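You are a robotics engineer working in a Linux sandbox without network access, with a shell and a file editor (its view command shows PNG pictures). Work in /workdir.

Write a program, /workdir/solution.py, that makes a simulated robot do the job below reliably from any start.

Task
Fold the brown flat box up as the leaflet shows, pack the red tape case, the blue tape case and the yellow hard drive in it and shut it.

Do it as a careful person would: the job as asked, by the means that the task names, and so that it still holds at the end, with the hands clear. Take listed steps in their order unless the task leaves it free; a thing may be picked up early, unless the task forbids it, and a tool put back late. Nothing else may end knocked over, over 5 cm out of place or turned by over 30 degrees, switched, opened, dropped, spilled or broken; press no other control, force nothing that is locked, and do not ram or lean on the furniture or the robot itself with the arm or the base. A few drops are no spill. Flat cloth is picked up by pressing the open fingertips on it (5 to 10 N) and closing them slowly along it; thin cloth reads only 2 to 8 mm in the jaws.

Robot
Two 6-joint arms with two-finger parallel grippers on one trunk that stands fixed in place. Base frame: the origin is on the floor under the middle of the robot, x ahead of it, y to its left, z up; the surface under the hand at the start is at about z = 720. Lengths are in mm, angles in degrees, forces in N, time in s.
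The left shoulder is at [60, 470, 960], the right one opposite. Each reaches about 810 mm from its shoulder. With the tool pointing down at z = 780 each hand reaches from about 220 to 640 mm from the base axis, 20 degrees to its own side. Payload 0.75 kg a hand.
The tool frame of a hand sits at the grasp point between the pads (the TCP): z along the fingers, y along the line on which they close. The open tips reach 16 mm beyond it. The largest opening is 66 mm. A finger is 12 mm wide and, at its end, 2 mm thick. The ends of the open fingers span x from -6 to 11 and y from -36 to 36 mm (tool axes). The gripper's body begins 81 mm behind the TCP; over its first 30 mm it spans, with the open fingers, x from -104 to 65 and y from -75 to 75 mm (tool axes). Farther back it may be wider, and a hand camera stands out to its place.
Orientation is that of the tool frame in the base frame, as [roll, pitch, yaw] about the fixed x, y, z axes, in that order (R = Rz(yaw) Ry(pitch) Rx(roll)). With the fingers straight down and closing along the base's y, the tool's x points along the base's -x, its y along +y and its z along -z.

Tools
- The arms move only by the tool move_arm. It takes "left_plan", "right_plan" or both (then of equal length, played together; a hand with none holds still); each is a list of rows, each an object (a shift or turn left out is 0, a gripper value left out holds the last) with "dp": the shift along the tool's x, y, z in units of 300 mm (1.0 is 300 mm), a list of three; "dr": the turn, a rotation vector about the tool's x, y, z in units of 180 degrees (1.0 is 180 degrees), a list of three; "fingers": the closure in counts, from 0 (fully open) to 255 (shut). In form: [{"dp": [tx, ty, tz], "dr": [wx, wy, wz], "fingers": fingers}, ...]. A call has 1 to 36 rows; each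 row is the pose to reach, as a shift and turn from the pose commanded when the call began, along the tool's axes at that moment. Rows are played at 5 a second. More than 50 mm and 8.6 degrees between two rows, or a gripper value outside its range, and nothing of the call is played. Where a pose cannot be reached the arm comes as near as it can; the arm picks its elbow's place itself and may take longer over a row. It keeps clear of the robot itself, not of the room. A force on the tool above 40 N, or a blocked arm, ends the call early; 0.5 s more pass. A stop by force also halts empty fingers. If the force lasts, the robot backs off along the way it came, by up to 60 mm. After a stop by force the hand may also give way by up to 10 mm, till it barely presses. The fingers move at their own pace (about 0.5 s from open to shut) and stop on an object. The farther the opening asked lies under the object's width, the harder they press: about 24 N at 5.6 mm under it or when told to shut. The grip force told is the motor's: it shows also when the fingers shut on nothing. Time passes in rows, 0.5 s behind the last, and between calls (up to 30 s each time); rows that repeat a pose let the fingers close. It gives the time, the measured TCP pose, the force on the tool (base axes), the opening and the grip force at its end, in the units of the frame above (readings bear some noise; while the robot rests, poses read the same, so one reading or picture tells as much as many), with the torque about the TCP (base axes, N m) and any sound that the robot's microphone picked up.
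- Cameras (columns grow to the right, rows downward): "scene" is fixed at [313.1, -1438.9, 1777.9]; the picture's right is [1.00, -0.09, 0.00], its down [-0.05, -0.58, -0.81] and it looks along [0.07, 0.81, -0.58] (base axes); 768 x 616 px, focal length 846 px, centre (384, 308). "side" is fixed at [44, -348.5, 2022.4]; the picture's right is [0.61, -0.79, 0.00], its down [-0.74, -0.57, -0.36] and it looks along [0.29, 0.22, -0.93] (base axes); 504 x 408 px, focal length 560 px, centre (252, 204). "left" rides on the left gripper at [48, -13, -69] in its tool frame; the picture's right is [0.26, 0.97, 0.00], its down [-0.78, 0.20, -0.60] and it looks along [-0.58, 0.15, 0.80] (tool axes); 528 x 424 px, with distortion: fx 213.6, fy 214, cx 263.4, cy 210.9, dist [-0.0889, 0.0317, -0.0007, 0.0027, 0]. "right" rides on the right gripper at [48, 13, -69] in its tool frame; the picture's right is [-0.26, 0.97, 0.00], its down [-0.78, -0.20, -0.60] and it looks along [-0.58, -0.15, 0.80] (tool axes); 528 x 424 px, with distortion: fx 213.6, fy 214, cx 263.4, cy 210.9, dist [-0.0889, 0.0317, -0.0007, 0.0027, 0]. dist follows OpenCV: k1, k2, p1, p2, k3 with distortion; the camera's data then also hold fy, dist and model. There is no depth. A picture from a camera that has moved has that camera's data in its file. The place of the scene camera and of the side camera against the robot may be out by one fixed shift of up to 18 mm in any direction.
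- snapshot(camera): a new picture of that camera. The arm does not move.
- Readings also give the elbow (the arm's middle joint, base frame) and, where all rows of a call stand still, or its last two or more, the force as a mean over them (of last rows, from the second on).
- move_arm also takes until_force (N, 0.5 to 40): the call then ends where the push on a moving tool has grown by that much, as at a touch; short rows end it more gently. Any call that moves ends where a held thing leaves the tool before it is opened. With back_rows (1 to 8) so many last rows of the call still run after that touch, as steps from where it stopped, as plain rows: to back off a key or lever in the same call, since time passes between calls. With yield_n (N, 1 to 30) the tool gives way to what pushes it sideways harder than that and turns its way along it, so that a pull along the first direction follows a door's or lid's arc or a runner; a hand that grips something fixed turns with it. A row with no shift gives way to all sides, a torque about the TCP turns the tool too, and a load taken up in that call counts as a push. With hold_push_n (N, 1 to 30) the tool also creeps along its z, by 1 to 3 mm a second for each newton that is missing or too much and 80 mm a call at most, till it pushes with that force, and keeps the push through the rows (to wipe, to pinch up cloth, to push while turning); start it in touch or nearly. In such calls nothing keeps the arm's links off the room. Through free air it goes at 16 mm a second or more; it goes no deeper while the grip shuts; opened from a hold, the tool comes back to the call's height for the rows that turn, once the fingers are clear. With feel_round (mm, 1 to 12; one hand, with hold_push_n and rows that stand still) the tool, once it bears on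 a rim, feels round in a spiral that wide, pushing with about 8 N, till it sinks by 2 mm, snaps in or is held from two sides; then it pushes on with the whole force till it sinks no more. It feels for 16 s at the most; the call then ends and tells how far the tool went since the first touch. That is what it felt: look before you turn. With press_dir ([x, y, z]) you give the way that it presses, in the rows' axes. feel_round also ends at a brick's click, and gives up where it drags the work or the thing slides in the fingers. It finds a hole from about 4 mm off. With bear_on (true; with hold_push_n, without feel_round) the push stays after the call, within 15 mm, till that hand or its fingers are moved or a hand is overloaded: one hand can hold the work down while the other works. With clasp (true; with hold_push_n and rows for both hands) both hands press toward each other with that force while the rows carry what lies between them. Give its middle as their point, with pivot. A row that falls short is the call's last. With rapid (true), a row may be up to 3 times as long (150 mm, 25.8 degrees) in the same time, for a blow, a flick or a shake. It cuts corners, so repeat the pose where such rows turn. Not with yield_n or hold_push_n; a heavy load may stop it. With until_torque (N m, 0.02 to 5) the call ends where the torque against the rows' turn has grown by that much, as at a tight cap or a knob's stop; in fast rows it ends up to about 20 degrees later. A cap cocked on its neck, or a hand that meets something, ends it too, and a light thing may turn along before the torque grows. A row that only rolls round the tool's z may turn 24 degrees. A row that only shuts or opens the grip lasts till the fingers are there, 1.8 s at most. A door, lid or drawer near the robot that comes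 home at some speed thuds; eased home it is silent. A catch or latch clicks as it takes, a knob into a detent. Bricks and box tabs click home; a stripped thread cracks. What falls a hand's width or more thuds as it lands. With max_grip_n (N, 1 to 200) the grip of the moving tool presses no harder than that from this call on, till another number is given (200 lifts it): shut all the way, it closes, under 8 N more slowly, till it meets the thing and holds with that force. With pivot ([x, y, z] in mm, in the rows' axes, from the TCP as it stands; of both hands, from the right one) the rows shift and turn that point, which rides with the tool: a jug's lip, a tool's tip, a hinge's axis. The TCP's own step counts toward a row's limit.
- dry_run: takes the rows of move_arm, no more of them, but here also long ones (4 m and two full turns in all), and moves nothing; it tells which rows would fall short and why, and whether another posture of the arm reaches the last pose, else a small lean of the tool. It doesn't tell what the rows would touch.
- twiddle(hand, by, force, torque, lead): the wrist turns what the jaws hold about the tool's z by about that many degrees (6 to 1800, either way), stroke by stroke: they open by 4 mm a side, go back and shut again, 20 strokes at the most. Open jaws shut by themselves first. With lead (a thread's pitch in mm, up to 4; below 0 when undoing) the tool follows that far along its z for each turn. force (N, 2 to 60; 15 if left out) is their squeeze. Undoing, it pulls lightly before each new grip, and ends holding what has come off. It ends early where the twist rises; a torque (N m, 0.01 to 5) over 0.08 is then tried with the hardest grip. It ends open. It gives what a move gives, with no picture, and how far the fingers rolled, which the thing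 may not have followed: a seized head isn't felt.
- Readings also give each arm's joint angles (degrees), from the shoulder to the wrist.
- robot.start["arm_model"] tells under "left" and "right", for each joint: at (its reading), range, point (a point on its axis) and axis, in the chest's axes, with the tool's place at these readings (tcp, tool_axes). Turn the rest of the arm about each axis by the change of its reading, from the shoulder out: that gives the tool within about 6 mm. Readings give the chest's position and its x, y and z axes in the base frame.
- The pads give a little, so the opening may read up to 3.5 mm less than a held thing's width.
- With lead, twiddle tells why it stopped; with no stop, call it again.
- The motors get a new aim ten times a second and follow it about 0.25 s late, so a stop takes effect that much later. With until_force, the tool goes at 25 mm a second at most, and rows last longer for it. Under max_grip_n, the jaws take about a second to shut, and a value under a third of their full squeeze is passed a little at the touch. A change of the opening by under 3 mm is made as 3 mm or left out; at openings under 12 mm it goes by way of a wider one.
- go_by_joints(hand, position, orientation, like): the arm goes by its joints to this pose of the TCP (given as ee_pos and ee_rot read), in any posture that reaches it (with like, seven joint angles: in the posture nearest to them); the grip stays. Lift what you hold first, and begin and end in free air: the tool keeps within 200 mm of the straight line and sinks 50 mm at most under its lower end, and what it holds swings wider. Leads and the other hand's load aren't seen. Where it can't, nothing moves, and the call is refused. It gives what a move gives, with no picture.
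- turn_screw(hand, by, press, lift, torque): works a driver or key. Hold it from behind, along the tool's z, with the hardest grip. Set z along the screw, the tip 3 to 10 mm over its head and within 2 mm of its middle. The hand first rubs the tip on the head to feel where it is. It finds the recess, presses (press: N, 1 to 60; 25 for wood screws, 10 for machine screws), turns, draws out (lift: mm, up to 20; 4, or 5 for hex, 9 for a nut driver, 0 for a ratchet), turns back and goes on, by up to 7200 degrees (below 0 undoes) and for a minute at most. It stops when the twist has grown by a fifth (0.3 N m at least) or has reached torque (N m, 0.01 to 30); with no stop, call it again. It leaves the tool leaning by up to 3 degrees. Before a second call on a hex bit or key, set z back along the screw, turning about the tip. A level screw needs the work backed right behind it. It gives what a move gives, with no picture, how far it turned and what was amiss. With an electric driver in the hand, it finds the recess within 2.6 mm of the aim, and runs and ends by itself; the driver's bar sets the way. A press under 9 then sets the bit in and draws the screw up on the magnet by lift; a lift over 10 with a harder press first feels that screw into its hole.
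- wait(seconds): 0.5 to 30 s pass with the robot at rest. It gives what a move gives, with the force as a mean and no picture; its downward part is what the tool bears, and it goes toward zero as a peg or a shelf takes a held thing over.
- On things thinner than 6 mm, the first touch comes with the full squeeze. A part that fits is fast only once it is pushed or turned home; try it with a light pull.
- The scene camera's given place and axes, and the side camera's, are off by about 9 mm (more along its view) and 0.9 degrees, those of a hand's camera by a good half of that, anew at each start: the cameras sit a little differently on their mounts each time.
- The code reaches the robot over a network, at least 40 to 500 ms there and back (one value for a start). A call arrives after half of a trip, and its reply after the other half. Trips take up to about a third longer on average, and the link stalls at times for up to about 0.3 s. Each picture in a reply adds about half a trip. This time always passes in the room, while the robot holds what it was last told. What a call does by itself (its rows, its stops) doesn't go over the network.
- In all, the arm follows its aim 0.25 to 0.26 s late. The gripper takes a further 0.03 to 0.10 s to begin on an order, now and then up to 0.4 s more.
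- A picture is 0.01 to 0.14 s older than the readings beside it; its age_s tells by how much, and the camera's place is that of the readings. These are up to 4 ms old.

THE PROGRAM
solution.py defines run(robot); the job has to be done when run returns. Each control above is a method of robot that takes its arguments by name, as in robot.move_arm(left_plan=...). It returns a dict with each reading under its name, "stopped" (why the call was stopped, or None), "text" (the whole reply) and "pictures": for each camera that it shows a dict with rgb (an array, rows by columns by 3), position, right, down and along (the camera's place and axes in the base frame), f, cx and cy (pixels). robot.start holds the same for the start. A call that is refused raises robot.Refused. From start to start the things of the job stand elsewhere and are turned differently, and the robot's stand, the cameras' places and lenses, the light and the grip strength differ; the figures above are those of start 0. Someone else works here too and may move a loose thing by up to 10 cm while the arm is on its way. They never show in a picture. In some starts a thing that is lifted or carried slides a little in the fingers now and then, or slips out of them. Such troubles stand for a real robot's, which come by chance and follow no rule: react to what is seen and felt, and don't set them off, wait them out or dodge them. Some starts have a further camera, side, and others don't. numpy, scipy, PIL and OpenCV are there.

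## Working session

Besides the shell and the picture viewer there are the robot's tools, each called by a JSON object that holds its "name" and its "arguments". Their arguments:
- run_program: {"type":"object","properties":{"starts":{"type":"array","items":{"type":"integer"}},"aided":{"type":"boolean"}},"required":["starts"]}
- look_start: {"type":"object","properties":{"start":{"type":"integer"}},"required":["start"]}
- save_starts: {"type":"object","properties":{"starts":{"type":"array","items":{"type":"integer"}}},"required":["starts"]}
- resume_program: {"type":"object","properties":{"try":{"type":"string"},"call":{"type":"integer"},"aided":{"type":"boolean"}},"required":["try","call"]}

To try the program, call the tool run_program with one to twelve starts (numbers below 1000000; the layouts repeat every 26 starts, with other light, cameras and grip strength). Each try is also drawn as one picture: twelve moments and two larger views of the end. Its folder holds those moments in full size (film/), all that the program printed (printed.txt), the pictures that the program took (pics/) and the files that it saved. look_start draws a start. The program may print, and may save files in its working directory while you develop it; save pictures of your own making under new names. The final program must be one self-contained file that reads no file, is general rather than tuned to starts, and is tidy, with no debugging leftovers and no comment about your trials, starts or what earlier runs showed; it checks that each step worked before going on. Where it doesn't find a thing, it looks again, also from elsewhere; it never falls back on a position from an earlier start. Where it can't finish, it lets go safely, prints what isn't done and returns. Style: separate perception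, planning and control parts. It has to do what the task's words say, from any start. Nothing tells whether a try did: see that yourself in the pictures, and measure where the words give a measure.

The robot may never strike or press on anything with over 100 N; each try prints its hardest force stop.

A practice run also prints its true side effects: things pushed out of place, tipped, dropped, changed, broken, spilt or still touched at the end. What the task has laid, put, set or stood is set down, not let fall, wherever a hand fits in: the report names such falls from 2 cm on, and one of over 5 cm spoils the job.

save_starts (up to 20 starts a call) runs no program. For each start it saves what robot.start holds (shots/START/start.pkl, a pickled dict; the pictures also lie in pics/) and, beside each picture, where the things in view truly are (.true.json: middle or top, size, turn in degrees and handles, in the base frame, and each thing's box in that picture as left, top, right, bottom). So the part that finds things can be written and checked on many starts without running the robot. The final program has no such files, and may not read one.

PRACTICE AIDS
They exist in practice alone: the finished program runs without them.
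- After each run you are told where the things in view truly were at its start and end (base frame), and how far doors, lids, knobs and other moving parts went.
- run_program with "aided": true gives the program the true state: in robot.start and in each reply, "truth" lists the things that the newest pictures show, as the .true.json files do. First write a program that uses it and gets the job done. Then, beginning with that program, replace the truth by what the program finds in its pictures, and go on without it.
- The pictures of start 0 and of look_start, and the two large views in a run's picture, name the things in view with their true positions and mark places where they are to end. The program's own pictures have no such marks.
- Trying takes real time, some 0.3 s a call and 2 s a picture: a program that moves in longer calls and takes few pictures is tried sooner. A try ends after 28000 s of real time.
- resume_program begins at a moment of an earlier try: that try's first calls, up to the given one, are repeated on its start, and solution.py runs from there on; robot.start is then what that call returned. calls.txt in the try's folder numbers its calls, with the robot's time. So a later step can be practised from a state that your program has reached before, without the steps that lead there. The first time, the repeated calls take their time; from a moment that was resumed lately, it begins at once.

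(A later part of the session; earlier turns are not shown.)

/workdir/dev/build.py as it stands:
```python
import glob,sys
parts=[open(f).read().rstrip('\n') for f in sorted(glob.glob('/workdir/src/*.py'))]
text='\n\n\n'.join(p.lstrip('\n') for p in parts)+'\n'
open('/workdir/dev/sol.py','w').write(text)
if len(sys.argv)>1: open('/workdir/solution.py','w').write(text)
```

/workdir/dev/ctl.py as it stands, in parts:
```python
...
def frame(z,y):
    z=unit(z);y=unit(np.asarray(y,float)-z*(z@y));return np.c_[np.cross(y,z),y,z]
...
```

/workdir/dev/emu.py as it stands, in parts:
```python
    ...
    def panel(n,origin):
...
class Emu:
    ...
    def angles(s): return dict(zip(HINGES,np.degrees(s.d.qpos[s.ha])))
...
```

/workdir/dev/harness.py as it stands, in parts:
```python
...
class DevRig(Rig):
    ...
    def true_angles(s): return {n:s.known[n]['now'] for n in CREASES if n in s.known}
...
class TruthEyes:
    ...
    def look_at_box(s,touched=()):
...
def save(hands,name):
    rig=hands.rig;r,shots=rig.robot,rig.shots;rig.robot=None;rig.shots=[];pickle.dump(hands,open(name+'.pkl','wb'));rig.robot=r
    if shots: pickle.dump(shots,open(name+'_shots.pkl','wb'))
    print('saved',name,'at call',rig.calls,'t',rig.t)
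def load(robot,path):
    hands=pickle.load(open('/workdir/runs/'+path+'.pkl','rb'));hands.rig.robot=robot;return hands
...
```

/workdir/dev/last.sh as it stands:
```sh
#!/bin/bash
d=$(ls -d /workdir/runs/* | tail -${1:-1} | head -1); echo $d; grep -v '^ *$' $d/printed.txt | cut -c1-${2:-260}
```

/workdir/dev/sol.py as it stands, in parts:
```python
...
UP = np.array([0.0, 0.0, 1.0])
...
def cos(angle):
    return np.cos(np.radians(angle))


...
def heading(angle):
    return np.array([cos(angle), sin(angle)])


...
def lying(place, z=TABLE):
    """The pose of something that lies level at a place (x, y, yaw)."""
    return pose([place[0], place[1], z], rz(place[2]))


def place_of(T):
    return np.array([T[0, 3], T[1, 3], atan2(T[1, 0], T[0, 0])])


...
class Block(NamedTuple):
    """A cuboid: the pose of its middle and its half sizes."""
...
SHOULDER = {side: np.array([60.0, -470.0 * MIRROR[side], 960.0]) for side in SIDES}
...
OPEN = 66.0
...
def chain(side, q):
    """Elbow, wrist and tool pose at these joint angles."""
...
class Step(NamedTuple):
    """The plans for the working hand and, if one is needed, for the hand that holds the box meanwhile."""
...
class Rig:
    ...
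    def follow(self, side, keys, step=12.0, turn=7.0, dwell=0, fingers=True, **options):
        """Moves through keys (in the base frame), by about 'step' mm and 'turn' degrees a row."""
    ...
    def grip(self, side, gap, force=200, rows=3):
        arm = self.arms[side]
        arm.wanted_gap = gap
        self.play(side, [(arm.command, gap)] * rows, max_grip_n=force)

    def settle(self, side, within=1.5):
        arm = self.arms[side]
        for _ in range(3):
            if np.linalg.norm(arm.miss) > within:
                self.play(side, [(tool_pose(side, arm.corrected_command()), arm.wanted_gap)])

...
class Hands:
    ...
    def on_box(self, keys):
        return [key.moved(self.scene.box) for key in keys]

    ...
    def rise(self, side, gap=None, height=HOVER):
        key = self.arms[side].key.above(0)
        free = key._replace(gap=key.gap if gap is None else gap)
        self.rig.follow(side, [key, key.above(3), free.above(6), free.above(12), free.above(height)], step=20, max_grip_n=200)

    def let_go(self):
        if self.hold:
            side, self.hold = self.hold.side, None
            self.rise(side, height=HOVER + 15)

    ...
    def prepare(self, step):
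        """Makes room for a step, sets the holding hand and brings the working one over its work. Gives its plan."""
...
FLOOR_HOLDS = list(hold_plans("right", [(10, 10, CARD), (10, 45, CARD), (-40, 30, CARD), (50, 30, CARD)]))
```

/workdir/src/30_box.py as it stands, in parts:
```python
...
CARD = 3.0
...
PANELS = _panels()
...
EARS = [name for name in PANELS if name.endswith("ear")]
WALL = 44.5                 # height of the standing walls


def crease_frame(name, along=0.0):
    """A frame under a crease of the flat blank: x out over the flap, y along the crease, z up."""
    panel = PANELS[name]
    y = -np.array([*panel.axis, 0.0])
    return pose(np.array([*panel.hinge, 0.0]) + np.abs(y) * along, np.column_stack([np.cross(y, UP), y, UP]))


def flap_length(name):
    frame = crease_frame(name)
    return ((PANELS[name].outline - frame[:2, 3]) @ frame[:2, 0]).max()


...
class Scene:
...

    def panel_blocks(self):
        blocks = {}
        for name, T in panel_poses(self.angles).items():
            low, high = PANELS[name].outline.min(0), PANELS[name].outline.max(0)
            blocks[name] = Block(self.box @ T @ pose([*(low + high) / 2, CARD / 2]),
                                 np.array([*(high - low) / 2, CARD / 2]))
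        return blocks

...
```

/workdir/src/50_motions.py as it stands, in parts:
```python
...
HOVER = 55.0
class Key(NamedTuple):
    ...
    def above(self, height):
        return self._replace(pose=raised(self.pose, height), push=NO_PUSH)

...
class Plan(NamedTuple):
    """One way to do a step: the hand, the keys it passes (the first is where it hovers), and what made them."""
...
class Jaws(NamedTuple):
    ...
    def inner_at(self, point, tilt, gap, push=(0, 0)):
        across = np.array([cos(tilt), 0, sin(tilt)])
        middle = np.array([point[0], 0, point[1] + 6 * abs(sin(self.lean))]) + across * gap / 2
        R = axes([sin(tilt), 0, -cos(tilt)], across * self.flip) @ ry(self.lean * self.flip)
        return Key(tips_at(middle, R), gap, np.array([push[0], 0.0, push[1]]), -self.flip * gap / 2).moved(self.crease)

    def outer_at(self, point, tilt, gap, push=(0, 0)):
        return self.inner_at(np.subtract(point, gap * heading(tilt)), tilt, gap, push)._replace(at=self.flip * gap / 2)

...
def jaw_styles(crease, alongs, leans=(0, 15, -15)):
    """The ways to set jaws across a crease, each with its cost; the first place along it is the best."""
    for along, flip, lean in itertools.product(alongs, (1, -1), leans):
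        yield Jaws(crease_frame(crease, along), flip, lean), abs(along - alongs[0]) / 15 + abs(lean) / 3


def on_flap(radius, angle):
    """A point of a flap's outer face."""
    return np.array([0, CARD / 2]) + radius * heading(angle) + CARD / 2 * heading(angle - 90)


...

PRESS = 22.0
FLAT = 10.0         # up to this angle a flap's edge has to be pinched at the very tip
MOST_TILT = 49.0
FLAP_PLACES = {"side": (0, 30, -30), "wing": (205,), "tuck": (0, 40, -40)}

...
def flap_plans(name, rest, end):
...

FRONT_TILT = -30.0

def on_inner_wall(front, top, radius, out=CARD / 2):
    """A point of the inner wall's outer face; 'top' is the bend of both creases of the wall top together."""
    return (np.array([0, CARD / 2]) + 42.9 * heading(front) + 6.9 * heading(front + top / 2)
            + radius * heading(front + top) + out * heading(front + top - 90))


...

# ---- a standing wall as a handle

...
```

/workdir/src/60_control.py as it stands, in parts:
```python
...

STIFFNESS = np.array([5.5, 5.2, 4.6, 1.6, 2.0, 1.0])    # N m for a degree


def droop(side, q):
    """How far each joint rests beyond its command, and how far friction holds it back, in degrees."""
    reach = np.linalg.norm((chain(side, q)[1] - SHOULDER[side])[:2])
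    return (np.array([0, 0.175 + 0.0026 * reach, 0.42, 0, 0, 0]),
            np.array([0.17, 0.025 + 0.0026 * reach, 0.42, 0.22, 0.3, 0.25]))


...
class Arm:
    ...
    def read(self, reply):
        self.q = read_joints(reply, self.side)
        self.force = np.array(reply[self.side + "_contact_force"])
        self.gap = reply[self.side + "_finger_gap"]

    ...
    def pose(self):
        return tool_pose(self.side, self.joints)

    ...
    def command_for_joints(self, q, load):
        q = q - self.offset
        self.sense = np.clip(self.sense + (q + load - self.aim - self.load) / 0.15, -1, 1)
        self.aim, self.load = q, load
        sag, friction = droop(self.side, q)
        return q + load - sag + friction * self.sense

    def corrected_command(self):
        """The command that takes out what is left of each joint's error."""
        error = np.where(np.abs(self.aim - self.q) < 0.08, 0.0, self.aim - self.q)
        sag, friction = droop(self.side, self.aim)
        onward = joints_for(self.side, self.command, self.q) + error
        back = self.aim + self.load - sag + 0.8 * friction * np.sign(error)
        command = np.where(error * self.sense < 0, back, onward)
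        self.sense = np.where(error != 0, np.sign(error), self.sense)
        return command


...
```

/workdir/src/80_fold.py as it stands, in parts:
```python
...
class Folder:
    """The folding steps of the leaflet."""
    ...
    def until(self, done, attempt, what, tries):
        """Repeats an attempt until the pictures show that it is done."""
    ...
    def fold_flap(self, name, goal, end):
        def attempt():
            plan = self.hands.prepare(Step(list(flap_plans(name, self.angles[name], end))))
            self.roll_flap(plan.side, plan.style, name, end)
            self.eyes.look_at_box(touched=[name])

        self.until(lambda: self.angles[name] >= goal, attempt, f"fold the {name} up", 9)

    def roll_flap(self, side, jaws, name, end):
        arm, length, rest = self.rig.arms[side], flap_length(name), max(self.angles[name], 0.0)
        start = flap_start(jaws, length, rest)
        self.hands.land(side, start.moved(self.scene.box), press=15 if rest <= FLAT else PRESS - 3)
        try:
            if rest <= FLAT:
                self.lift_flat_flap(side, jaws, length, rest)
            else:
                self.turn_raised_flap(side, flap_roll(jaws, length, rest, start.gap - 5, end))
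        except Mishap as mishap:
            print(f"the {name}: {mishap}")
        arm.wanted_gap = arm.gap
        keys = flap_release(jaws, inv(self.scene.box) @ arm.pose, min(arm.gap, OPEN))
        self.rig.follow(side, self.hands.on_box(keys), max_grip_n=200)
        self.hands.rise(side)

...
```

View /workdir/start0/pics/000_scene.png

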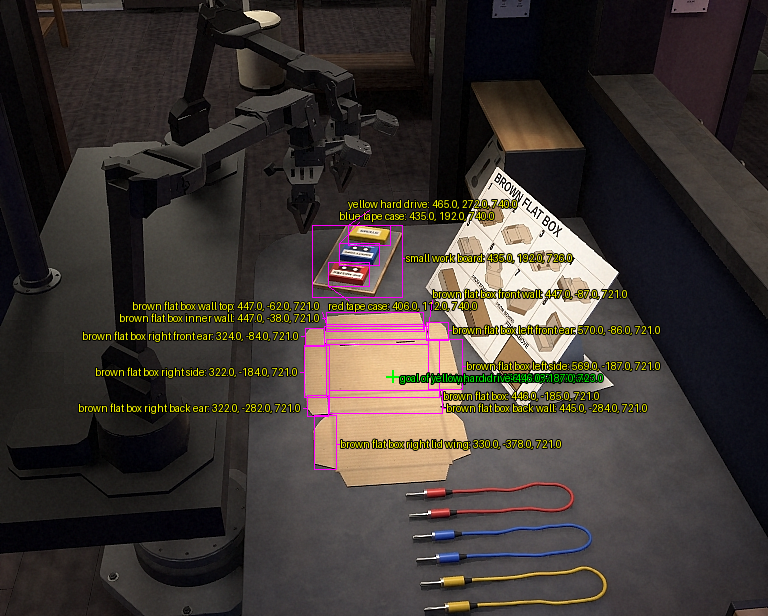

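```bash
cd /workdir; python3 - <<'E'
import json
t=json.load(open('shots/17/pics/000_scene.true.json')) if __import__('os').path.exists('shots/17/pics/000_scene.true.json') else None
if t is None:
    import glob;print(glob.glob('shots/17/*')+glob.glob('shots/17/*/*'))
else:
    t=t if isinstance(t,list) else t.get('things',t)
    for x in t: print(json.dumps(x)[:330])
E
nproc; cat dev/see.py dev/calib.py dev/cam.py dev/t_leaf.py dev/layouts.py
```

```text
{"name": "brown flat box", "centre": [400.0, -77.0, 721.0], "size": [203.0, 153.0, 3.0], "yaw": -178.0, "tilt": 0, "foot_top_z": [720.0, 723.0], "box": [372, 264, 511, 339]}
{"name": "red tape case", "centre": [481.0, 347.0, 740.0], "size": [79.0, 54.0, 16.0], "yaw": 28.0, "tilt": 0, "foot_top_z": [732.0, 748.0], "box": [282, 457, 350, 508]}
{"name": "brown flat box inside", "top": [400.0, -79.0, 723.0], "size": [176.0, 116.0], "yaw": -178.0}
{"name": "blue tape case", "centre": [521.0, 272.0, 740.0], "size": [79.0, 54.0, 16.0], "yaw": 28.0, "tilt": 0, "foot_top_z": [732.0, 748.0], "box": [273, 411, 337, 457]}
{"name": "yellow hard drive", "centre": [561.0, 197.0, 740.0], "size": [90.0, 48.0, 16.0], "yaw": 28.0, "tilt": 0, "foot_top_z": [732.0, 748.0], "box": [262, 371, 329, 409]}
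{"name": "brown flat box right side", "centre": [277.0, -81.0, 721.0], "moves": "turns", "axis": [-0.03, 1.0, 0.0], "pivot": [299.0, -80.0, 721.0], "now": 0.0, "shut_open": [90.0, 0.0], "box": [500, 281, 536, 342]}
{"name": "brown flat box right front ear", "centre": [274.0, 19.0, 721.0], "handles": [[278.0, 40.0, 721.0]], "moves": "turns", "axis": [1.0, 0.03, 0.0], "pivot": [274.0, -8.0, 721.0], "now": -0.0, "shut_open": [90.0, 0.0], "box": [498, 337, 527, 365]}
{"name": "brown flat box right back ear", "centre": [280.0, -178.0, 721.0], "handles": [[285.0, -196.0, 721.0]], "moves": "turns", "axis": [-1.0, -0.03, 0.0], "pivot": [279.0, -154.0, 721.0], "now": 0.0, "shut_open": [90.0, 0.0], "box": [513, 264, 537, 284]}
{"name": "brown flat box front wall", "centre": [397.0, 21.0, 721.0], "moves": "turns", "axis": [1.0, 0.03, 0.0], "pivot": [398.0, -1.0, 721.0], "now": -0.0, "shut_open": [90.0, 0.0], "box": [365, 320, 500, 358]}
{"name": "brown flat box wall top", "centre": [397.0, 46.0, 721.0], "moves": "turns", "axis": [1.0, 0.03, 0.0], "pivot": [397.0, 42.0, 721.0], "now": -0.0, "shut_open": [90.0, 0.0], "box": [367, 338, 495, 360]}
{"name": "brown flat box back wall", "centre": [403.0, -176.0, 721.0], "moves": "turns", "axis": [-1.0, -0.03, 0.0], "pivot": [403.0, -154.0, 721.0], "now": -0.0, "shut_open": [90.0, 0.0], "box": [394, 250, 513, 280]}
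{"name": "brown flat box inner wall", "centre": [396.0, 70.0, 721.0], "handles": [[396.0, 83.0, 721.0]], "moves": "turns", "axis": [1.0, 0.03, 0.0], "pivot": [397.0, 49.0, 721.0], "now": 0.0, "shut_open": [90.0, 0.0], "box": [362, 341, 494, 379]}
{"name": "brown flat box right lid wing", "centre": [293.0, -275.0, 721.0], "handles": [[282.0, -284.0, 721.0]], "moves": "turns", "axis": [-0.03, 1.0, 0.0], "pivot": [309.0, -271.0, 721.0], "now": 0.0, "shut_open": [90.0, 0.0], "box": [511, 222, 537, 264]}
{"name": "brown flat box lid", "centre": [406.0, -269.0, 721.0], "moves": "turns", "axis": [-1.0, -0.03, 0.0], "pivot": [404.0, -197.0, 721.0], "now": 0.0, "shut_open": [90.0, 0.0], "box": [401, 207, 520, 264]}
{"name": "brown flat box left side", "centre": [523.0, -74.0, 721.0], "moves": "turns", "axis": [0.03, -1.0, 0.0], "pivot": [502.0, -74.0, 721.0], "now": 0.0, "shut_open": [90.0, 0.0], "box": [348, 262, 393, 320]}
{"name": "small work board", "centre": [521.0, 272.0, 726.0], "size": [140.0, 260.0, 12.0], "yaw": 28.0, "tilt": 0, "foot_top_z": [720.0, 732.0], "box": [244, 366, 377, 530]}
2
from box import *
from scipy.optimize import least_squares
from scipy.ndimage import map_coordinates
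EDGE_P,EDGE_N=blank_edge()
def delta(x): return pose(x[:3],from_rotvec(x[3:6]))
def twist(T): return np.r_[T[:3,3],rotvec(T[:3,:3])]
def cardness(rgb):
    rgb=rgb.astype('f4');r,g,b=rgb[...,0],rgb[...,1],rgb[...,2]
    warm=np.clip(((r-b)/(r+30)-.13)/.12,0,1)*np.clip(((g-b)/np.maximum(r-b,1)-.25)/.15,0,1)
    return warm*np.clip((r-50)/50,0,1)
def in_view(p,uv,z,m=0):
    h,w=p['rgb'].shape[:2];return (z>15)&(uv[...,0]>=m)&(uv[...,0]<w-m)&(uv[...,1]>=m)&(uv[...,1]<h-m)
def find_blank(views,res=5.):
    """Coarse place of the flat blank from (picture, camera pose) pairs: x, y, yaw, score."""
    xs=np.arange(-100,1050,res);ys=np.arange(-850,650,res);X,Y=np.meshgrid(xs,ys,indexing='ij')
    G=np.stack([X,Y,np.full_like(X,TABLE+CARD)],-1);total=np.zeros(X.shape,'f4');weight=np.zeros(X.shape,'f4')
    for p,T in views:
        uv,z=project(p,T,G);rgb=cv2.remap(cv2.blur(p['rgb'],(3,3)),uv[...,0].astype('f4'),uv[...,1].astype('f4'),cv2.INTER_LINEAR)
        w=in_view(p,uv,z)*np.where(rgb.max(2)<45,.25,1.)
        total+=w*(2*cardness(rgb)-1);weight+=w
    score=(total/np.maximum(weight,1)).astype('f4')
    k=np.arange(-66,67)*res;K=np.stack([*np.meshgrid(k,k,indexing='ij'),np.zeros((133,133))],-1);best=(-9,)
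    for yaw in range(0,360,4):
        m=on_blank(K@rz(yaw)).astype('u1');ring=cv2.dilate(m,np.ones((11,11),'u1'))-m
        c=cv2.filter2D(score,-1,(m/m.sum()-ring/ring.sum()).astype('f4'),borderType=cv2.BORDER_CONSTANT)
        i,j=np.unravel_index(c.argmax(),c.shape)
        if c[i,j]>best[0]: best=(float(c[i,j]),xs[i],ys[j],yaw)
    return best[1],best[2],best[3],best[0]
class Picture:
    def __init__(s,p):
        s.p=p;rgb=cv2.GaussianBlur(p['rgb'].astype('f4'),(0,0),.8)
        s.lum=.6*rgb[...,0]+.4*rgb[...,1];s.warm=(rgb[...,0]-rgb[...,2])/(rgb.sum(2)+30)
    def outline(s,T,P,N,reach):
        """Where the bright card ends near the points P, searched along their normals in the picture."""
        uv,z=project(s.p,T,P);t=project(s.p,T,P+np.cross([0,0,1],N))[0]-uv
        n=np.c_[t[:,1],-t[:,0]]/(np.linalg.norm(t,axis=1)[:,None]+1e-9);n*=np.sign(((project(s.p,T,P+N)[0]-uv)*n).sum(1))[:,None]
        k=np.arange(-reach,reach+.01,.5);Q=uv[:,None]+k[None,:,None]*n[:,None]
        f=lambda im,o:map_coordinates(im,[Q[...,1]+o*n[:,None,1],Q[...,0]+o*n[:,None,0]],order=1,mode='nearest')
        g=f(s.lum,-.75)-f(s.lum,.75);a,b=f(s.lum,-3),f(s.lum,3.5)
        ok=(f(s.warm,-3)>.06)&(b>.13*a)&(b<.75*a)
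        i=np.clip((g*ok).argmax(1),1,len(k)-2);r=np.arange(len(P));g0,g1,g2=g[r,i-1],g[r,i],g[r,i+1]
        sub=np.clip((g0-g2)/(2*np.minimum(g0-2*g1+g2,-1e-6)),-1,1)*.5
        return uv+(k[i]+sub)[:,None]*n,n,ok[r,i]&(g1>10)&in_view(s.p,uv,z,6)
    def fit_blank(s,T,reaches=(30,20,12,6,3,2.5),slack=(30,5)):
        """Camera pose in the blank's frame, its information matrix and the number of outline points that agree."""
        T0=T;prior=1/np.repeat(slack,3)
        for reach in reaches:
            m,n,g=s.outline(T,EDGE_P,EDGE_N,reach)
            if g.sum()<20: return T,np.zeros((6,6)),0
            res=lambda x:((project(s.p,T@delta(x),EDGE_P[g])[0]-m[g])*n[g]).sum(1)
            for _ in range(4):
                r=res(np.zeros(6));J=np.array([res(d)-r for d in np.eye(6)*1e-3]).T*1e3
                w=1/(1+(r/(reach/5))**2)/(reach/5)**2;H=J.T@(J*w[:,None])
                T=T@delta(-np.linalg.solve(H+np.diag(prior**2),J.T@(w*r)+prior**2*twist(inv(T0)@T)))
        return T,H/8,int((np.abs(res(np.zeros(6)))<.8).sum())
from see import *
from ctl import *
from clear import *
class Calibration:
    """Joint offsets and camera mounts, fitted to pictures of the flat blank."""
    def __init__(s,start):
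        s.mount={k:inv(read_pose(start,k))@cam_pose(start['pictures'][k]) for k in SIGN}
        for k in SIGN: s.mount[k][:3,3]=[48,13*SIGN[k],-69]
        s.mount.update({k:cam_pose(p) for k,p in start['pictures'].items() if k not in SIGN})
        s.shift={k:np.zeros(6) for k in s.mount};s.offset={k:np.zeros(6) for k in SIGN};s.seen=[];s.places=[]
    def camera(s,name,q=None,offset=None,shift=None):
        T=s.mount[name]@delta(s.shift[name] if shift is None else shift)
        return fk(name,q+(s.offset[name] if offset is None else offset))@T if name in SIGN else T
    def add(s,name,q,T,H):
        C=np.linalg.inv(H+1e-6*np.eye(6))+np.diag(np.repeat([.5,.1] if name in SIGN else [.3,.02],3)**2)
        s.seen.append((name,q,T,np.linalg.cholesky(np.linalg.inv(C)).T,len(s.places)-1))
    def solve(s):
        names=list(s.mount);n=len(names)
        def split(x): return dict(zip(names,x[:6*n].reshape(-1,6))),dict(zip(SIGN,x[6*n:6*n+12].reshape(2,6))),x[6*n+12:].reshape(-1,3)
        spread=np.concatenate([np.repeat([3.5,.35] if k in SIGN else [12,.7],3) for k in names]+[np.full(12,1.5)])
        def res(x):
            shift,offset,places=split(x)
            return np.concatenate([x[:len(spread)]/spread]+[W@twist(inv(box_pose(*places[i])@T)@s.camera(k,q,offset.get(k),shift[k])) for k,q,T,W,i in s.seen])
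        x=np.concatenate([s.shift[k] for k in names]+[s.offset[k] for k in SIGN]+s.places)
        r=least_squares(res,x,loss='soft_l1',f_scale=2.)
        s.shift,s.offset,places=split(r.x);s.places=list(places)
        return np.sqrt((r.fun[len(spread):].reshape(-1,6)**2).mean(1))
def survey_poses(side,cal,B,count,other):
    rng=np.random.default_rng(1);found=[];DOWN=np.diag([-1.,1,-1]);p=other
    for _ in range(1500):
        pos=[rng.uniform(300,450),B[1,3]+SIGN[side]*-rng.uniform(-60,220),rng.uniform(850,940)]
        R=from_rotvec([SIGN[side]*rng.uniform(-15,50),rng.uniform(-25,15),0])@rz(rng.uniform(-90,90))@DOWN
        q=reachable(side,pose(pos,R),12.)
        if q is None or q[4]<20 or abs(q[3])>80: continue
        P,r=arm_points(side,q,66)
        if P[:,0].max()>560 or (block_distance(P,*STAND)-r).min()<30: continue
        uv,z=project(p,inv(B)@cal.camera(side,q),EDGE_P)
        n=(in_view(p,uv,z,15)&(uv[:,1]<190+110*(abs(uv[:,0]-263)<70))).sum()
        found.append((n,q))
        if len(found)>300: break
    found.sort(key=lambda f:-f[0]);Q=np.array([q for n,q in found[:max(len(found)//3,count)]]);w=np.array([2,2,2,1.5,1.5,1]);chosen=[Q[0]]
    while len(chosen)<count: chosen.append(Q[np.min([np.linalg.norm((Q-c)*w,axis=1) for c in chosen],0).argmax()])
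    return sorted(chosen,key=lambda q:q[5])
PARK={k:pose([300,-SIGN[k]*400,1000],np.diag([-1.,1,-1])) for k in SIGN}
def calibrate(rig,start,count=7):
    cal=Calibration(start);x,y,yaw,sc=find_blank([(p,cam_pose(p)) for p in start['pictures'].values()]);cal.places.append(np.array([x,y,yaw],float))
    def take(name,p=None):
        p=p or rig.look(name);q=rig.arm[name].q.copy() if name in SIGN else None
        T,H,n=Picture(p).fit_blank(inv(box_pose(*cal.places[-1]))@cal.camera(name,q))
        if n>50: cal.add(name,q,T,H);cal.solve()
        return n
    take('right',start['pictures']['right'])
    rig.jump('right',PARK['right'])
    for side in ('left','right'):
        ns=[]
        for q in survey_poses(side,cal,box_pose(*cal.places[-1]),count,start['pictures'][side]):
            rig.jump(side,fk(side,q),q);ns.append(take(side))
        print(side,ns)
        if side=='left':
            rig.jump(side,PARK[side]);print([take(k) for k in cal.mount if k not in SIGN])
    print('res',cal.solve().round(1));print('place',cal.places,'\noffset',cal.offset,'\nshift',cal.shift)
    for k in SIGN: rig.arm[k].offset=cal.offset[k]
    return cal
from kin import *
import cv2
def cam_pose(p):
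    R=np.array([p['right'],p['down'],p['along']],float).T
    u,_,vt=np.linalg.svd(R); return pose(p['position'],u@vt)
def project(p,T,P):
    X=(np.asarray(P,float)-T[:3,3])@T[:3,:3]
    z=np.maximum(X[...,2],1e-3); x=X[...,0]/z; y=X[...,1]/z
    if 'dist' in p and p['dist'] is not None:
        k1,k2,p1,p2,k3=p['dist']; r2=x*x+y*y; r2c=np.minimum(r2,4.0)
        g=1+r2c*(k1+r2c*(k2+r2c*k3))
        x,y=x*g+2*p1*x*y+p2*(r2+2*x*x),y*g+p1*(r2+2*y*y)+2*p2*x*y
    return np.stack([p['f']*x+p['cx']-.5,p.get('fy',p['f'])*y+p['cy']-.5],-1),X[...,2]
def ortho(p,T,B,xr,yr,res,z):
    xs=np.arange(xr[0],xr[1],res); ys=np.arange(yr[0],yr[1],res)
    X,Y=np.meshgrid(xs,ys,indexing='ij')
    P=apply(B,np.stack([X,Y,np.full_like(X,z)],-1))
    uv,d=project(p,T,P)
    return cv2.remap(p['rgb'],uv[...,0].astype('f4'),uv[...,1].astype('f4'),cv2.INTER_CUBIC)
from see import *
import pickle,json
np.set_printoptions(precision=1,suppress=True,linewidth=200)
def quad(p):
    rgb=cv2.GaussianBlur(p['rgb'],(0,0),1).astype('f4');r,g,b=rgb[...,0],rgb[...,1],rgb[...,2]
    m=((r>130)&((r-b)/r<.27)).astype('u1');m=cv2.morphologyEx(m,cv2.MORPH_OPEN,np.ones((3,3)))
    m=cv2.morphologyEx(m,cv2.MORPH_CLOSE,np.ones((5,5)))
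    cs,_=cv2.findContours(m,cv2.RETR_EXTERNAL,cv2.CHAIN_APPROX_NONE);c=max(cs,key=cv2.contourArea);h=cv2.convexHull(c)
    return cv2.approxPolyDP(h,8,True)[:,0].astype(float)
for s in (2,5,13,15,16,21,23,0,3,7,10,18):
    d=pickle.load(open(f'../shots/{s}/start.pkl','rb'));T={}
    for t in json.load(open(f'../shots/{s}/pics/000_side.true.json'))['things']: T[t['name']]=t
    b=T['brown flat box'];B=box_pose(*b['centre'][:2],b['yaw'])
    p=d['pictures']['side'];Tc,H,n=Picture(p).fit_blank(inv(B)@cam_pose(p));q=quad(p)
    p2=d['pictures']['scene'];Tc2,H,n=Picture(p2).fit_blank(inv(B)@cam_pose(p2));q2=quad(p2)
    def ray(p,T,u): return T[:3,3],unit(T[:3,:3]@[(u[0]+.5-p['cx'])/p['f'],(u[1]+.5-p['cy'])/p['f'],1])
    unit=lambda v:v/np.linalg.norm(v);out=[]
    for u in q:
        best=[]
        for v in q2:
            (a,da),(c,dc)=ray(p,B@Tc,u),ray(p2,B@Tc2,v);t=np.linalg.lstsq(np.c_[da,-dc],c-a,rcond=None)[0];X=a+da*t[0];Y=c+dc*t[1]
            if 700<X[2]<1100: best.append((np.linalg.norm(X-Y),(X+Y)/2))
        if best and min(best,key=lambda z:z[0])[0]<10: out.append(min(best,key=lambda z:z[0])[1])
    print(s,b['centre'][:2],b['yaw'],len(q),len(q2),*[o.round(0) for o in out])
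import json,glob,numpy as np
def layout(n):
    T={}
    for f in glob.glob('/workdir/shots/%d/pics/*.true.json'%n):
        d=json.load(open(f))
        for t in (d if isinstance(d,list) else [v for v in d.values() if isinstance(v,list) and v and isinstance(v[0],dict)][0]): T[t['name']]=t
    return T
if __name__=='__main__':
    from box import *
    for n in range(26):
        T=layout(n);b=T['brown flat box'];B=box_pose(*b['centre'][:2],b['yaw']);w=T.get('small work board') or T['blue tape case']
        W=box_pose(*w['centre'][:2],w['yaw']);C=apply(inv(B)@W,[[sx*70,sy*130,0] for sx in (1,-1) for sy in (1,-1)])
        d=lambda k,p:np.linalg.norm((np.array(p)[:2]-SHOULDER[k][:2]))
        it=[T[k]['centre'] for k in ('red tape case','blue tape case','yellow hard drive') if k in T]
        print(n,'box',b['centre'][:2],(b['yaw']%360)-180,'board',w['centre'][:2],w['yaw'],'nearest y %.0f'%C[:,1].max(),'| L,R floor %.0f %.0f front %.0f %.0f'%(d('left',b['centre']),d('right',b['centre']),d('left',apply(B,[0,-120,0])),d('right',apply(B,[0,-120,0]))),'items L',[int(d('left',p)) for p in it],'R',[int(d('right',p)) for p in it])
```

```bash
cd /workdir; python3 - <<'E'
import re
def sub(f,a,b):
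    s=open(f).read();assert s.count(a)==1,(f,a,s.count(a));open(f,'w').write(s.replace(a,b))
f='src/60_control.py'
sub(f,'STIFFNESS = np.array([5.5, 5.2, 4.6, 1.6, 2.0, 1.0]) ','STIFFNESS = np.array([5.5, 3.4, 3.9, 1.6, 2.0, 1.0]) ')
sub(f,'''def droop(side, q):
    """How far each joint rests beyond its command, and how far friction holds it back, in degrees."""
    reach = np.linalg.norm((chain(side, q)[1] - SHOULDER[side])[:2])
    return (np.array([0, 0.175 + 0.0026 * reach, 0.42, 0, 0, 0]),
            np.array([0.17, 0.025 + 0.0026 * reach, 0.42, 0.22, 0.3, 0.25]))''','''def droop(side, q, load=np.zeros(6)):
    """How far each joint rests beyond its command, and how far friction holds it back, in degrees.

    Pressing down takes weight off the shoulder, and friction with it.
    """
    reach = np.linalg.norm((chain(side, q)[1] - SHOULDER[side])[:2])
    relief = np.clip(1 - load[1] / 7.5, 0.5, 1)
    return (np.array([0, 0.175 + 0.0026 * reach, 0.41, 0, 0, 0]),
            np.array([0.18, (0.025 + 0.0026 * reach) * relief, 0.46, 0.26, 0.33, 0.25]))''')
sub(f,'''        sag, friction = droop(self.side, q)
''','''        sag, friction = droop(self.side, q, load)
''')
sub(f,'droop(self.side, self.aim)','droop(self.side, self.aim, self.load)')
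f='src/30_box.py'
sub(f,'''    panel = PANELS[name]
    y = -np.array([*panel.axis, 0.0])
    return pose(np.array([*panel.hinge, 0.0]) + np.abs(y) * along, np.column_stack([np.cross(y, UP), y, UP]))''','''    panel = PANELS[name]
    y = -np.array([*panel.axis, 0.0])
    hinge = np.mean([panel.hinge, PANELS["top"].hinge], 0) if name == "inner" else panel.hinge
    return pose(np.array([*hinge, 0.0]) + np.abs(y) * along, np.column_stack([np.cross(y, UP), y, UP]))''')
sub(f,'''    frame = crease_frame(name)
    return ((PANELS[name].outline - frame[:2, 3]) @ frame[:2, 0]).max()''','''    frame = crease_frame(name)
    return ((PANELS[name].outline - frame[:2, 3]) @ frame[:2, 0]).max() - TAB * (name == "inner")''')
sub(f,'''WALL = 44.5                 # height of the standing walls''','''WALL = 44.5                 # height of the standing walls
TAB = 2.9                   # so far the tabs stand out from the inner wall''')
sub(f,'''    def panel_blocks(self):''','''    def bend(self, name):
        """The angle of a flap. The two creases of the narrow wall top count as one, that of the inner wall."""
        return self.angles[name] + self.angles["top"] * (name == "inner")

    def panel_blocks(self):''')
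f='src/50_motions.py'
sub(f,'"tuck": (0, 40, -40)}','"tuck": (0, 40, -40), "inner": (0, 20, -20)}')
f='src/80_fold.py'
s=open(f).read()
s=s.replace('flap_plans(name, self.angles[name], end)','flap_plans(name, self.scene.bend(name), end)').replace('self.until(lambda: self.angles[name] >= goal','self.until(lambda: self.scene.bend(name) >= goal').replace('max(self.angles[name], 0.0)','max(self.scene.bend(name), 0.0)')
s=s.replace('press=15 if rest <= FLAT else PRESS - 3','press=12 if rest <= FLAT else 14')
open(f,'w').write(s)
sub('src/50_motions.py','PRESS = 22.0','PRESS = 19.0')
E
python3 dev/build.py; cat > solution.py <<'E'
import sys; sys.path.insert(0,'/workdir/dev')
from harness import *
@guard
def run(robot):
    hands=load(robot,'024_start17/ears');rig=hands.rig;F=Folder(hands);hands.eyes.record=True
    hands.scene.bystanders['leads']=Block(lying([600,-520,2],724),np.array([210,120,5.]))
    print(hands.scene.angles,place_of(hands.scene.box))
    F.fold_flap('inner',70,150)
    save(hands,'top')
E
grep -n "patch" runs/024_start17/*.txt | head; ls runs/024_start17; python3 - <<'E'
import json
t=json.load(open('/workdir/shots/17/pics/000_side.true.json'));t=t['things']
print([x['name'] for x in t])
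E
```

```text
calls.txt
ears.pkl
ears_shots.pkl
film
film.png
pics
printed.txt
sides.pkl
sides_shots.pkl
solution.py
['brown flat box', 'red tape case', 'brown flat box inside', 'blue tape case', 'yellow hard drive', 'brown flat box right side', 'brown flat box right front ear', 'brown flat box right back ear', 'brown flat box front wall', 'brown flat box wall top', 'brown flat box back wall', 'brown flat box inner wall', 'brown flat box right lid wing', 'brown flat box lid', 'brown flat box left side', 'small work board']
```

View /workdir/shots/17/pics/000_side.png

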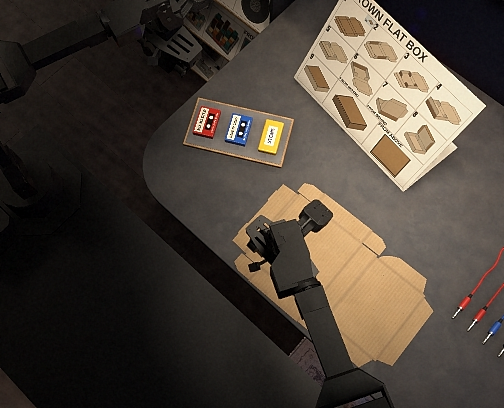

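{"name": "resume_program", "arguments": {"try": "024_start17", "call": 388, "aided": true}}

```text
start 17: the program ran to its end; ended at 571 s after 100 calls; force stops 0; side effects: patch red a was pushed out of place; patch red b was pushed out of place; picture: runs/028_start17/film.png
truly, at the start (base frame, mm): brown flat box middle [400.0, -77.0, 721.0], turned -178.0 degrees; red tape case middle [481.0, 347.0, 740.0], turned 28.0 degrees; brown flat box inside top [400.0, -79.0, 723.0], turned -178.0 degrees; blue tape case middle [521.0, 272.0, 740.0], turned 28.0 degrees; yellow hard drive middle [561.0, 197.0, 740.0], turned 28.0 degrees; brown flat box right side middle [277.0, -81.0, 721.0], turned to 0.0 degrees (shut 90.0, open 0.0); brown flat box right front ear middle [274.0, 19.0, 721.0], turned to -0.0 degrees (shut 90.0, open 0.0); brown flat box right back ear middle [280.0, -178.0, 721.0], turned to 0.0 degrees (shut 90.0, open 0.0); brown flat box front wall middle [397.0, 21.0, 721.0], turned to -0.0 degrees (shut 90.0, open 0.0); brown flat box wall top middle [397.0, 46.0, 721.0], turned to -0.0 degrees (shut 90.0, open 0.0); brown flat box back wall middle [403.0, -176.0, 721.0], turned to -0.0 degrees (shut 90.0, open 0.0); brown flat box inner wall middle [396.0, 70.0, 721.0], turned to 0.0 degrees (shut 90.0, open 0.0); brown flat box right lid wing middle [293.0, -275.0, 721.0], turned to 0.0 degrees (shut 90.0, open 0.0); brown flat box lid middle [406.0, -269.0, 721.0], turned to 0.0 degrees (shut 90.0, open 0.0); brown flat box left side middle [523.0, -74.0, 721.0], turned to 0.0 degrees (shut 90.0, open 0.0); small work board middle [521.0, 272.0, 726.0], turned 28.0 degrees
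truly, at the end (base frame, mm): brown flat box middle [371.0, -234.0, 722.0], turned 174.0 degrees; red tape case middle [481.0, 347.0, 740.0], turned 28.0 degrees; brown flat box inside top [371.0, -236.0, 723.0], turned 174.0 degrees; blue tape case middle [521.0, 272.0, 740.0], turned 28.0 degrees; yellow hard drive middle [561.0, 197.0, 740.0], turned 28.0 degrees; brown flat box inner wall middle [385.0, -113.0, 749.0], turned to 1.5 degrees (shut 90.0, open 0.0); brown flat box wall top middle [385.0, -115.0, 725.0], turned to 84.3 degrees (shut 90.0, open 0.0); brown flat box front wall middle [382.0, -137.0, 721.0], turned to 0.0 degrees (shut 90.0, open 0.0); brown flat box left front ear middle [462.0, -161.0, 749.0], turned to 69.6 degrees (shut 90.0, open 0.0); brown flat box right front ear middle [298.0, -146.0, 750.0], turned to 77.3 degrees (shut 90.0, open 0.0); brown flat box left side middle [477.0, -246.0, 743.0], turned to 75.9 degrees (shut 90.0, open 0.0); brown flat box right side middle [264.0, -222.0, 742.0], turned to 72.7 degrees (shut 90.0, open 0.0); brown flat box left back ear middle [445.0, -321.0, 748.0], turned to 78.3 degrees (shut 90.0, open 0.0); brown flat box right back ear middle [277.0, -304.0, 749.0], turned to 75.0 degrees (shut 90.0, open 0.0); brown flat box back wall middle [360.0, -332.0, 722.0], turned to -0.1 degrees (shut 90.0, open 0.0); brown flat box lid middle [350.0, -424.0, 721.0], turned to 0.1 degrees (shut 90.0, open 0.0)
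truly, parts that move: brown flat box right side turns from 90 (shut) to 0 (open) degrees: 0 at the start, 0 to 78.4 on the way, 72.7 at the end; brown flat box right front ear turns from 90 (shut) to 0 (open) degrees: -0 at the start, -20.4 to 144.1 on the way, 77.3 at the end; brown flat box right back ear turns from 90 (shut) to 0 (open) degrees: 0 at the start, -20.6 to 140.8 on the way, 75 at the end; brown flat box front wall turns from 90 (shut) to 0 (open) degrees: -0 at the start, -0.2 to 0.6 on the way, 0 at the end; brown flat box wall top turns from 90 (shut) to 0 (open) degrees: -0 at the start, -0.3 to 151.6 on the way, 84.3 at the end; brown flat box back wall turns from 90 (shut) to 0 (open) degrees: -0 at the start, -0.6 to 0.3 on the way, -0.1 at the end; brown flat box inner wall turns from 90 (shut) to 0 (open) degrees: 0 at the start, -1.3 to 14 on the way, 1.5 at the end; brown flat box right lid wing turns from 90 (shut) to 0 (open) degrees: 0 at the start, 0 to 0.9 on the way, 0.8 at the end
```

```bash
/workdir/dev/last.sh 1 200
```

```text
/workdir/runs/028_start17
{'front': -0.0, 'top': -0.3, 'inner': 0.3, 'back': -0.0, 'lid': 0.0, 'tuck': -0.0, 'right side': 72.7, 'right front ear': 77.2, 'right back ear': 75.2, 'right wing': 0.8, 'left side': 75.6, 'left fron
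397 r4 tip [-19 -141 9] miss [1 -0 -0] F [1 1 1] gap 62 | box [373, -236] 174.0 
398 r4 tip [-18 -140 2] miss [2 1 0] F [5 6 24] gap 61 | box [373, -236] 174.0 
399 r1 tip [-18 -140 2] miss [2 -1 0] F [-1 -3 23] gap 56 | box [373, -234] 174.0 
400 r4 tip [-18 -139 7] miss [2 -0 0] F [-2 -4 18] gap 56 | box [373, -234] 174.0 to=7 in=7
401 r7 tip [-18 -134 19] miss [2 0 1] F [-2 -4 18] gap 53 | box [373, -234] 174.0 to=32 in=14
402 r4 tip [-18 -140 19] miss [1 2 0] F [5 7 20] gap 65 | box [372, -236] 174.0 to=10 in=-1
407 look box [373, -234] 174.0 
413 r4 tip [1 -140 9] miss [1 1 -1] F [1 2 1] gap 62 | box [373, -234] 174.0 
414 r4 tip [1 -140 2] miss [1 1 0] F [2 6 24] gap 61 | box [373, -234] 174.0 
415 r1 tip [1 -139 1] miss [1 -0 -0] F [-1 -1 23] gap 56 | box [373, -233] 174.0 
416 r4 tip [1 -138 7] miss [1 0 0] F [-3 -5 19] gap 55 | box [373, -233] 174.0 to=18 in=4
417 r5 tip [1 -135 15] miss [0 0 1] F [-3 -5 17] gap 53 | box [373, -233] 174.0 to=33 in=13
418 r4 tip [1 -140 18] miss [1 3 1] F [3 6 11] gap 66 | box [373, -235] 174.0 to=11 in=-1
423 look box [373, -235] 174.0 
429 r4 tip [0 -140 8] miss [0 0 -1] F [-1 1 2] gap 62 | box [373, -235] 174.0 
430 r4 tip [1 -140 2] miss [1 1 0] F [1 5 22] gap 61 | box [373, -235] 174.0 
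431 r1 tip [1 -139 2] miss [1 0 0] F [-1 -3 24] gap 56 | box [373, -233] 174.0 
432 r4 tip [1 -138 7] miss [1 -0 0] F [-2 -4 17] gap 55 | box [373, -233] 174.0 to=19 in=4
433 r5 tip [1 -135 15] miss [1 -0 1] F [-2 -5 18] gap 53 | box [373, -233] 174.0 to=34 in=12
434 r4 tip [1 -141 18] miss [1 3 0] F [3 8 13] gap 66 | box [372, -237] 173.0 to=12 in=-1
439 look box [372, -235] 174.0 
445 r4 tip [-19 -138 9] miss [1 1 -1] F [1 1 1] gap 66 | box [372, -235] 174.0 
446 r1 tip [-20 -141 9] miss [-0 -1 -2] F [3 3 1] gap 66 | box [372, -235] 174.0 
447 r1 tip [-21 -140 8] miss [-1 -0 -2] F [-3 -5 -2] gap 66 | box [372, -235] 174.0 
448 r1 tip [-20 -138 10] miss [-0 1 -0] F [-5 -5 -3] gap 66 | box [372, -235] 174.0 
449 r4 tip [-20 -139 2] miss [0 0 -0] F [-1 -3 21] gap 66 | box [372, -235] 174.0 
450 r14 tip [-20 -125 23] miss [-0 -1 2] F [-2 -4 19] gap 49 | box [372, -235] 174.0 to=61 in=12
451 r7 tip [-21 -138 19] miss [-1 1 0] F [2 4 18] gap 65 | box [372, -236] 174.0 to=28 in=0
456 look box [372, -235] 174.0 
462 r4 tip [-19 -135 10] miss [1 1 -1] F [1 1 1] gap 66 | box [372, -235] 174.0 
463 r4 tip [-18 -133 2] miss [2 2 -0] F [3 4 21] gap 66 | box [372, -235] 174.0 
464 r14 tip [-18 -114 17] miss [1 4 -2] F [-1 1 25] gap 37 | box [372, -235] 174.0 to=93 in=11
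465 r7 tip [-20 -130 19] miss [0 1 0] F [3 4 18] gap 65 | box [372, -235] 174.0 to=46 in=1
470 look box [373, -235] 174.0 
476 r4 tip [1 -126 10] miss [1 1 -1] F [1 2 2] gap 66 | box [373, -235] 174.0 
477 r1 tip [0 -128 9] miss [0 -1 -1] F [2 3 -1] gap 66 | box [373, -235] 174.0 
478 r1 tip [0 -127 9] miss [0 0 -2] F [-3 -4 -3] gap 66 | box [373, -235] 174.0 
479 r1 tip [0 -127 9] miss [0 1 -1] F [-3 -5 -3] gap 66 | box [373, -235] 174.0 
480 r4 tip [-2 -127 3] miss [-1 -0 0] F [-3 -3 23] gap 65 | box [373, -235] 174.0 
481 r14 tip [-1 -104 15] miss [-1 3 -2] F [-1 1 20] gap 31 | box [373, -235] 174.0 to=110 in=10
482 r18 tip [-1 -98 7] miss [-0 1 -1] F [-3 -3 19] gap 10 | box [372, -234] 174.0 to=152 rfe=94 lfe=94
483 r10 tip [-2 -123 19] miss [-1 2 1] F [2 5 15] gap 65 | box [371, -235] 174.0 to=84 in=2 rfe=77 lfe=70
488 look box [371, -234] 174.0 
saved top at call 488 t 569.5
```

```bash
cd /workdir
python3 - <<'E'
def sub(f,a,b):
    s=open(f).read();assert s.count(a)==1,(f,a,s.count(a));open(f,'w').write(s.replace(a,b))
f='src/50_motions.py'
s=open(f).read()
a=s.index('FRONT_TILT = -30.0');b=s.index('# ---- a standing wall as a handle')
s=s[:a]+'''def on_inner_wall(bend, radius):
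    """A point of the inner wall's outer face while the front wall stands; 'bend' is that of both upper creases."""
    return (np.array([0, CARD / 2 + 42.9]) + 6.9 * heading(90 + min(bend, 90))
            + radius * heading(90 + bend) + CARD / 2 * heading(bend))


def front_raise(jaws, rest):
    """Jaws that lean outward take the bent front between them, and the lower tip raises the wall."""
    tilt = np.interp(rest, [20, 50], [-30, -40])
    under = on_flap(41, rest) + 7 * heading(tilt)
    under[1] = max(under[1], 4.0)
    keys = [jaws.outer_at(under + back * heading(90 + tilt), tilt, OPEN) for back in (75, 20, 0)]
    for angle in np.linspace(rest, 91, 7):
        force = np.interp(angle, [rest, rest + 20], [2, 9]) + 3 * (angle > 90)
        keys.append(jaws.outer_at(on_flap(34, angle), np.interp(angle, [rest, 91], [tilt, -50]), OPEN,
                                  force * heading(angle + 90)))
    return keys


def front_roll(jaws):
    """The upper tip rolls the inner wall over, while the lower one backs the front wall."""
    keys = []
    for bend, tilt, push in ((75, -50, (-11, 0)), (95, -46, (-10, -6)), (115, -38, (-8, -10)), (135, -28, (-6, -12)),
                             (155, -17, (-5, -12)), (170, -8, (-4, -10)), (180, 0, (-3, -8))):
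        point = on_inner_wall(bend, 25)
        keys.append(jaws.inner_at(point, tilt, (1.5 - point[0]) / cos(tilt), push)._replace(at=0.0))
    return keys


def front_plans(side, rest):
    for jaws, cost in jaw_styles("front", (0, 20, -20)):
        keys = front_raise(jaws, rest)[::3] + front_roll(jaws)[::3]
        yield Plan(side, keys + [keys[-1].above(HOVER)], cost, jaws)


'''+s[b:]
s=s.replace('"inner": (0, 20, -20)}','"inner": (0, 20, -20), "front": (0, 15, -15)}')
open(f,'w').write(s)
sub('src/30_box.py',''' - TAB * (name == "inner")''',''' + {"inner": -TAB, "front": CARD / 2}.get(name, 0)''')
E
python3 dev/build.py; cat > solution.py <<'E'
import sys; sys.path.insert(0,'/workdir/dev')
from harness import *
@guard
def run(robot):
    hands=load(robot,'028_start17/top');rig=hands.rig;F=Folder(hands);S=hands.scene
    F.fold_flap('front',14,60)
    rest=S.angles['front']
    jaws=hands.prepare(Step(list(front_plans('left',rest)),FLOOR_HOLDS)).style;rig.verbose=150
    save(hands,'held')
    keys=hands.on_box(front_raise(jaws,rest))
    rig.grip('left',OPEN,rows=1);rig.follow('left',keys[:2],step=20);rig.settle('left',2.5)
    for k in keys[2:]: rig.follow('left',[k],step=8)
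    hands.eyes.look_at_box()
    for k in hands.on_box(front_roll(jaws)): rig.follow('left',[k],step=8);print(rig.true_angles()['top'],rig.true_angles()['inner'])
    hands.eyes.look_at_box()
    rig.grip('left',0);print(rig.true_angles(),rig.heard);hands.eyes.look_at_box()
    rig.grip('left',30);hands.rise('left');hands.let_go();hands.eyes.look_at_box(['front']);print(rig.true_angles())
    save(hands,'front')
E
```

```text
(no output)
```

{"name": "resume_program", "arguments": {"try": "028_start17", "call": 488, "aided": true}}

```text
start 17: the program ran to its end; ended at 591 s after 16 calls; force stops 0; side effects: patch red a was pushed out of place; patch red b was pushed out of place; picture: runs/029_start17/film.png
truly, at the start (base frame, mm): brown flat box middle [400.0, -77.0, 721.0], turned -178.0 degrees; red tape case middle [481.0, 347.0, 740.0], turned 28.0 degrees; brown flat box inside top [400.0, -79.0, 723.0], turned -178.0 degrees; blue tape case middle [521.0, 272.0, 740.0], turned 28.0 degrees; yellow hard drive middle [561.0, 197.0, 740.0], turned 28.0 degrees; brown flat box right side middle [277.0, -81.0, 721.0], turned to 0.0 degrees (shut 90.0, open 0.0); brown flat box right front ear middle [274.0, 19.0, 721.0], turned to -0.0 degrees (shut 90.0, open 0.0); brown flat box right back ear middle [280.0, -178.0, 721.0], turned to 0.0 degrees (shut 90.0, open 0.0); brown flat box front wall middle [397.0, 21.0, 721.0], turned to -0.0 degrees (shut 90.0, open 0.0); brown flat box wall top middle [397.0, 46.0, 721.0], turned to -0.0 degrees (shut 90.0, open 0.0); brown flat box back wall middle [403.0, -176.0, 721.0], turned to -0.0 degrees (shut 90.0, open 0.0); brown flat box inner wall middle [396.0, 70.0, 721.0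], turned to 0.0 degrees (shut 90.0, open 0.0); brown flat box right lid wing middle [293.0, -275.0, 721.0], turned to 0.0 degrees (shut 90.0, open 0.0); brown flat box lid middle [406.0, -269.0, 721.0], turned to 0.0 degrees (shut 90.0, open 0.0); brown flat box left side middle [523.0, -74.0, 721.0], turned to 0.0 degrees (shut 90.0, open 0.0); small work board middle [521.0, 272.0, 726.0], turned 28.0 degrees
truly, at the end (base frame, mm): brown flat box middle [371.0, -234.0, 722.0], turned 174.0 degrees; red tape case middle [481.0, 347.0, 740.0], turned 28.0 degrees; brown flat box inside top [371.0, -236.0, 723.0], turned 174.0 degrees; blue tape case middle [521.0, 272.0, 740.0], turned 28.0 degrees; yellow hard drive middle [561.0, 197.0, 740.0], turned 28.0 degrees; brown flat box inner wall middle [383.0, -126.0, 763.0], turned to 1.5 degrees (shut 90.0, open 0.0); brown flat box wall top middle [384.0, -119.0, 740.0], turned to 84.6 degrees (shut 90.0, open 0.0); brown flat box front wall middle [382.0, -138.0, 729.0], turned to 20.4 degrees (shut 90.0, open 0.0); brown flat box left front ear middle [462.0, -161.0, 749.0], turned to 69.6 degrees (shut 90.0, open 0.0); brown flat box right front ear middle [298.0, -146.0, 750.0], turned to 77.2 degrees (shut 90.0, open 0.0); brown flat box left side middle [477.0, -246.0, 742.0], turned to 75.3 degrees (shut 90.0, open 0.0); brown flat box right side middle [264.0, -222.0, 742.0], turned to 72.7 degrees (shut 90.0, open 0.0); brown flat box left back ear middle [446.0, -321.0, 748.0], turned to 78.2 degrees (shut 90.0, open 0.0); brown flat box right back ear middle [277.0, -304.0, 749.0], turned to 75.0 degrees (shut 90.0, open 0.0); brown flat box back wall middle [360.0, -332.0, 722.0], turned to -0.0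 degrees (shut 90.0, open 0.0); brown flat box lid middle [350.0, -424.0, 721.0], turned to 0.0 degrees (shut 90.0, open 0.0)
truly, parts that move: brown flat box right side turns from 90 (shut) to 0 (open) degrees: 0 at the start, 0 to 72.7 on the way, 72.7 at the end; brown flat box right front ear turns from 90 (shut) to 0 (open) degrees: -0 at the start, -0 to 94.4 on the way, 77.2 at the end; brown flat box right back ear turns from 90 (shut) to 0 (open) degrees: 0 at the start, 0 to 75.2 on the way, 75 at the end; brown flat box front wall turns from 90 (shut) to 0 (open) degrees: -0 at the start, -0.2 to 46.8 on the way, 20.4 at the end; brown flat box wall top turns from 90 (shut) to 0 (open) degrees: -0 at the start, -0.3 to 151.6 on the way, 84.6 at the end; brown flat box back wall turns from 90 (shut) to 0 (open) degrees: -0 at the start, -0.2 to -0 on the way, -0 at the end; brown flat box inner wall turns from 90 (shut) to 0 (open) degrees: 0 at the start, -1.3 to 14 on the way, 1.5 at the end; brown flat box right lid wing turns from 90 (shut) to 0 (open) degrees: 0 at the start, 0 to 0.8 on the way, 0.8 at the end
```

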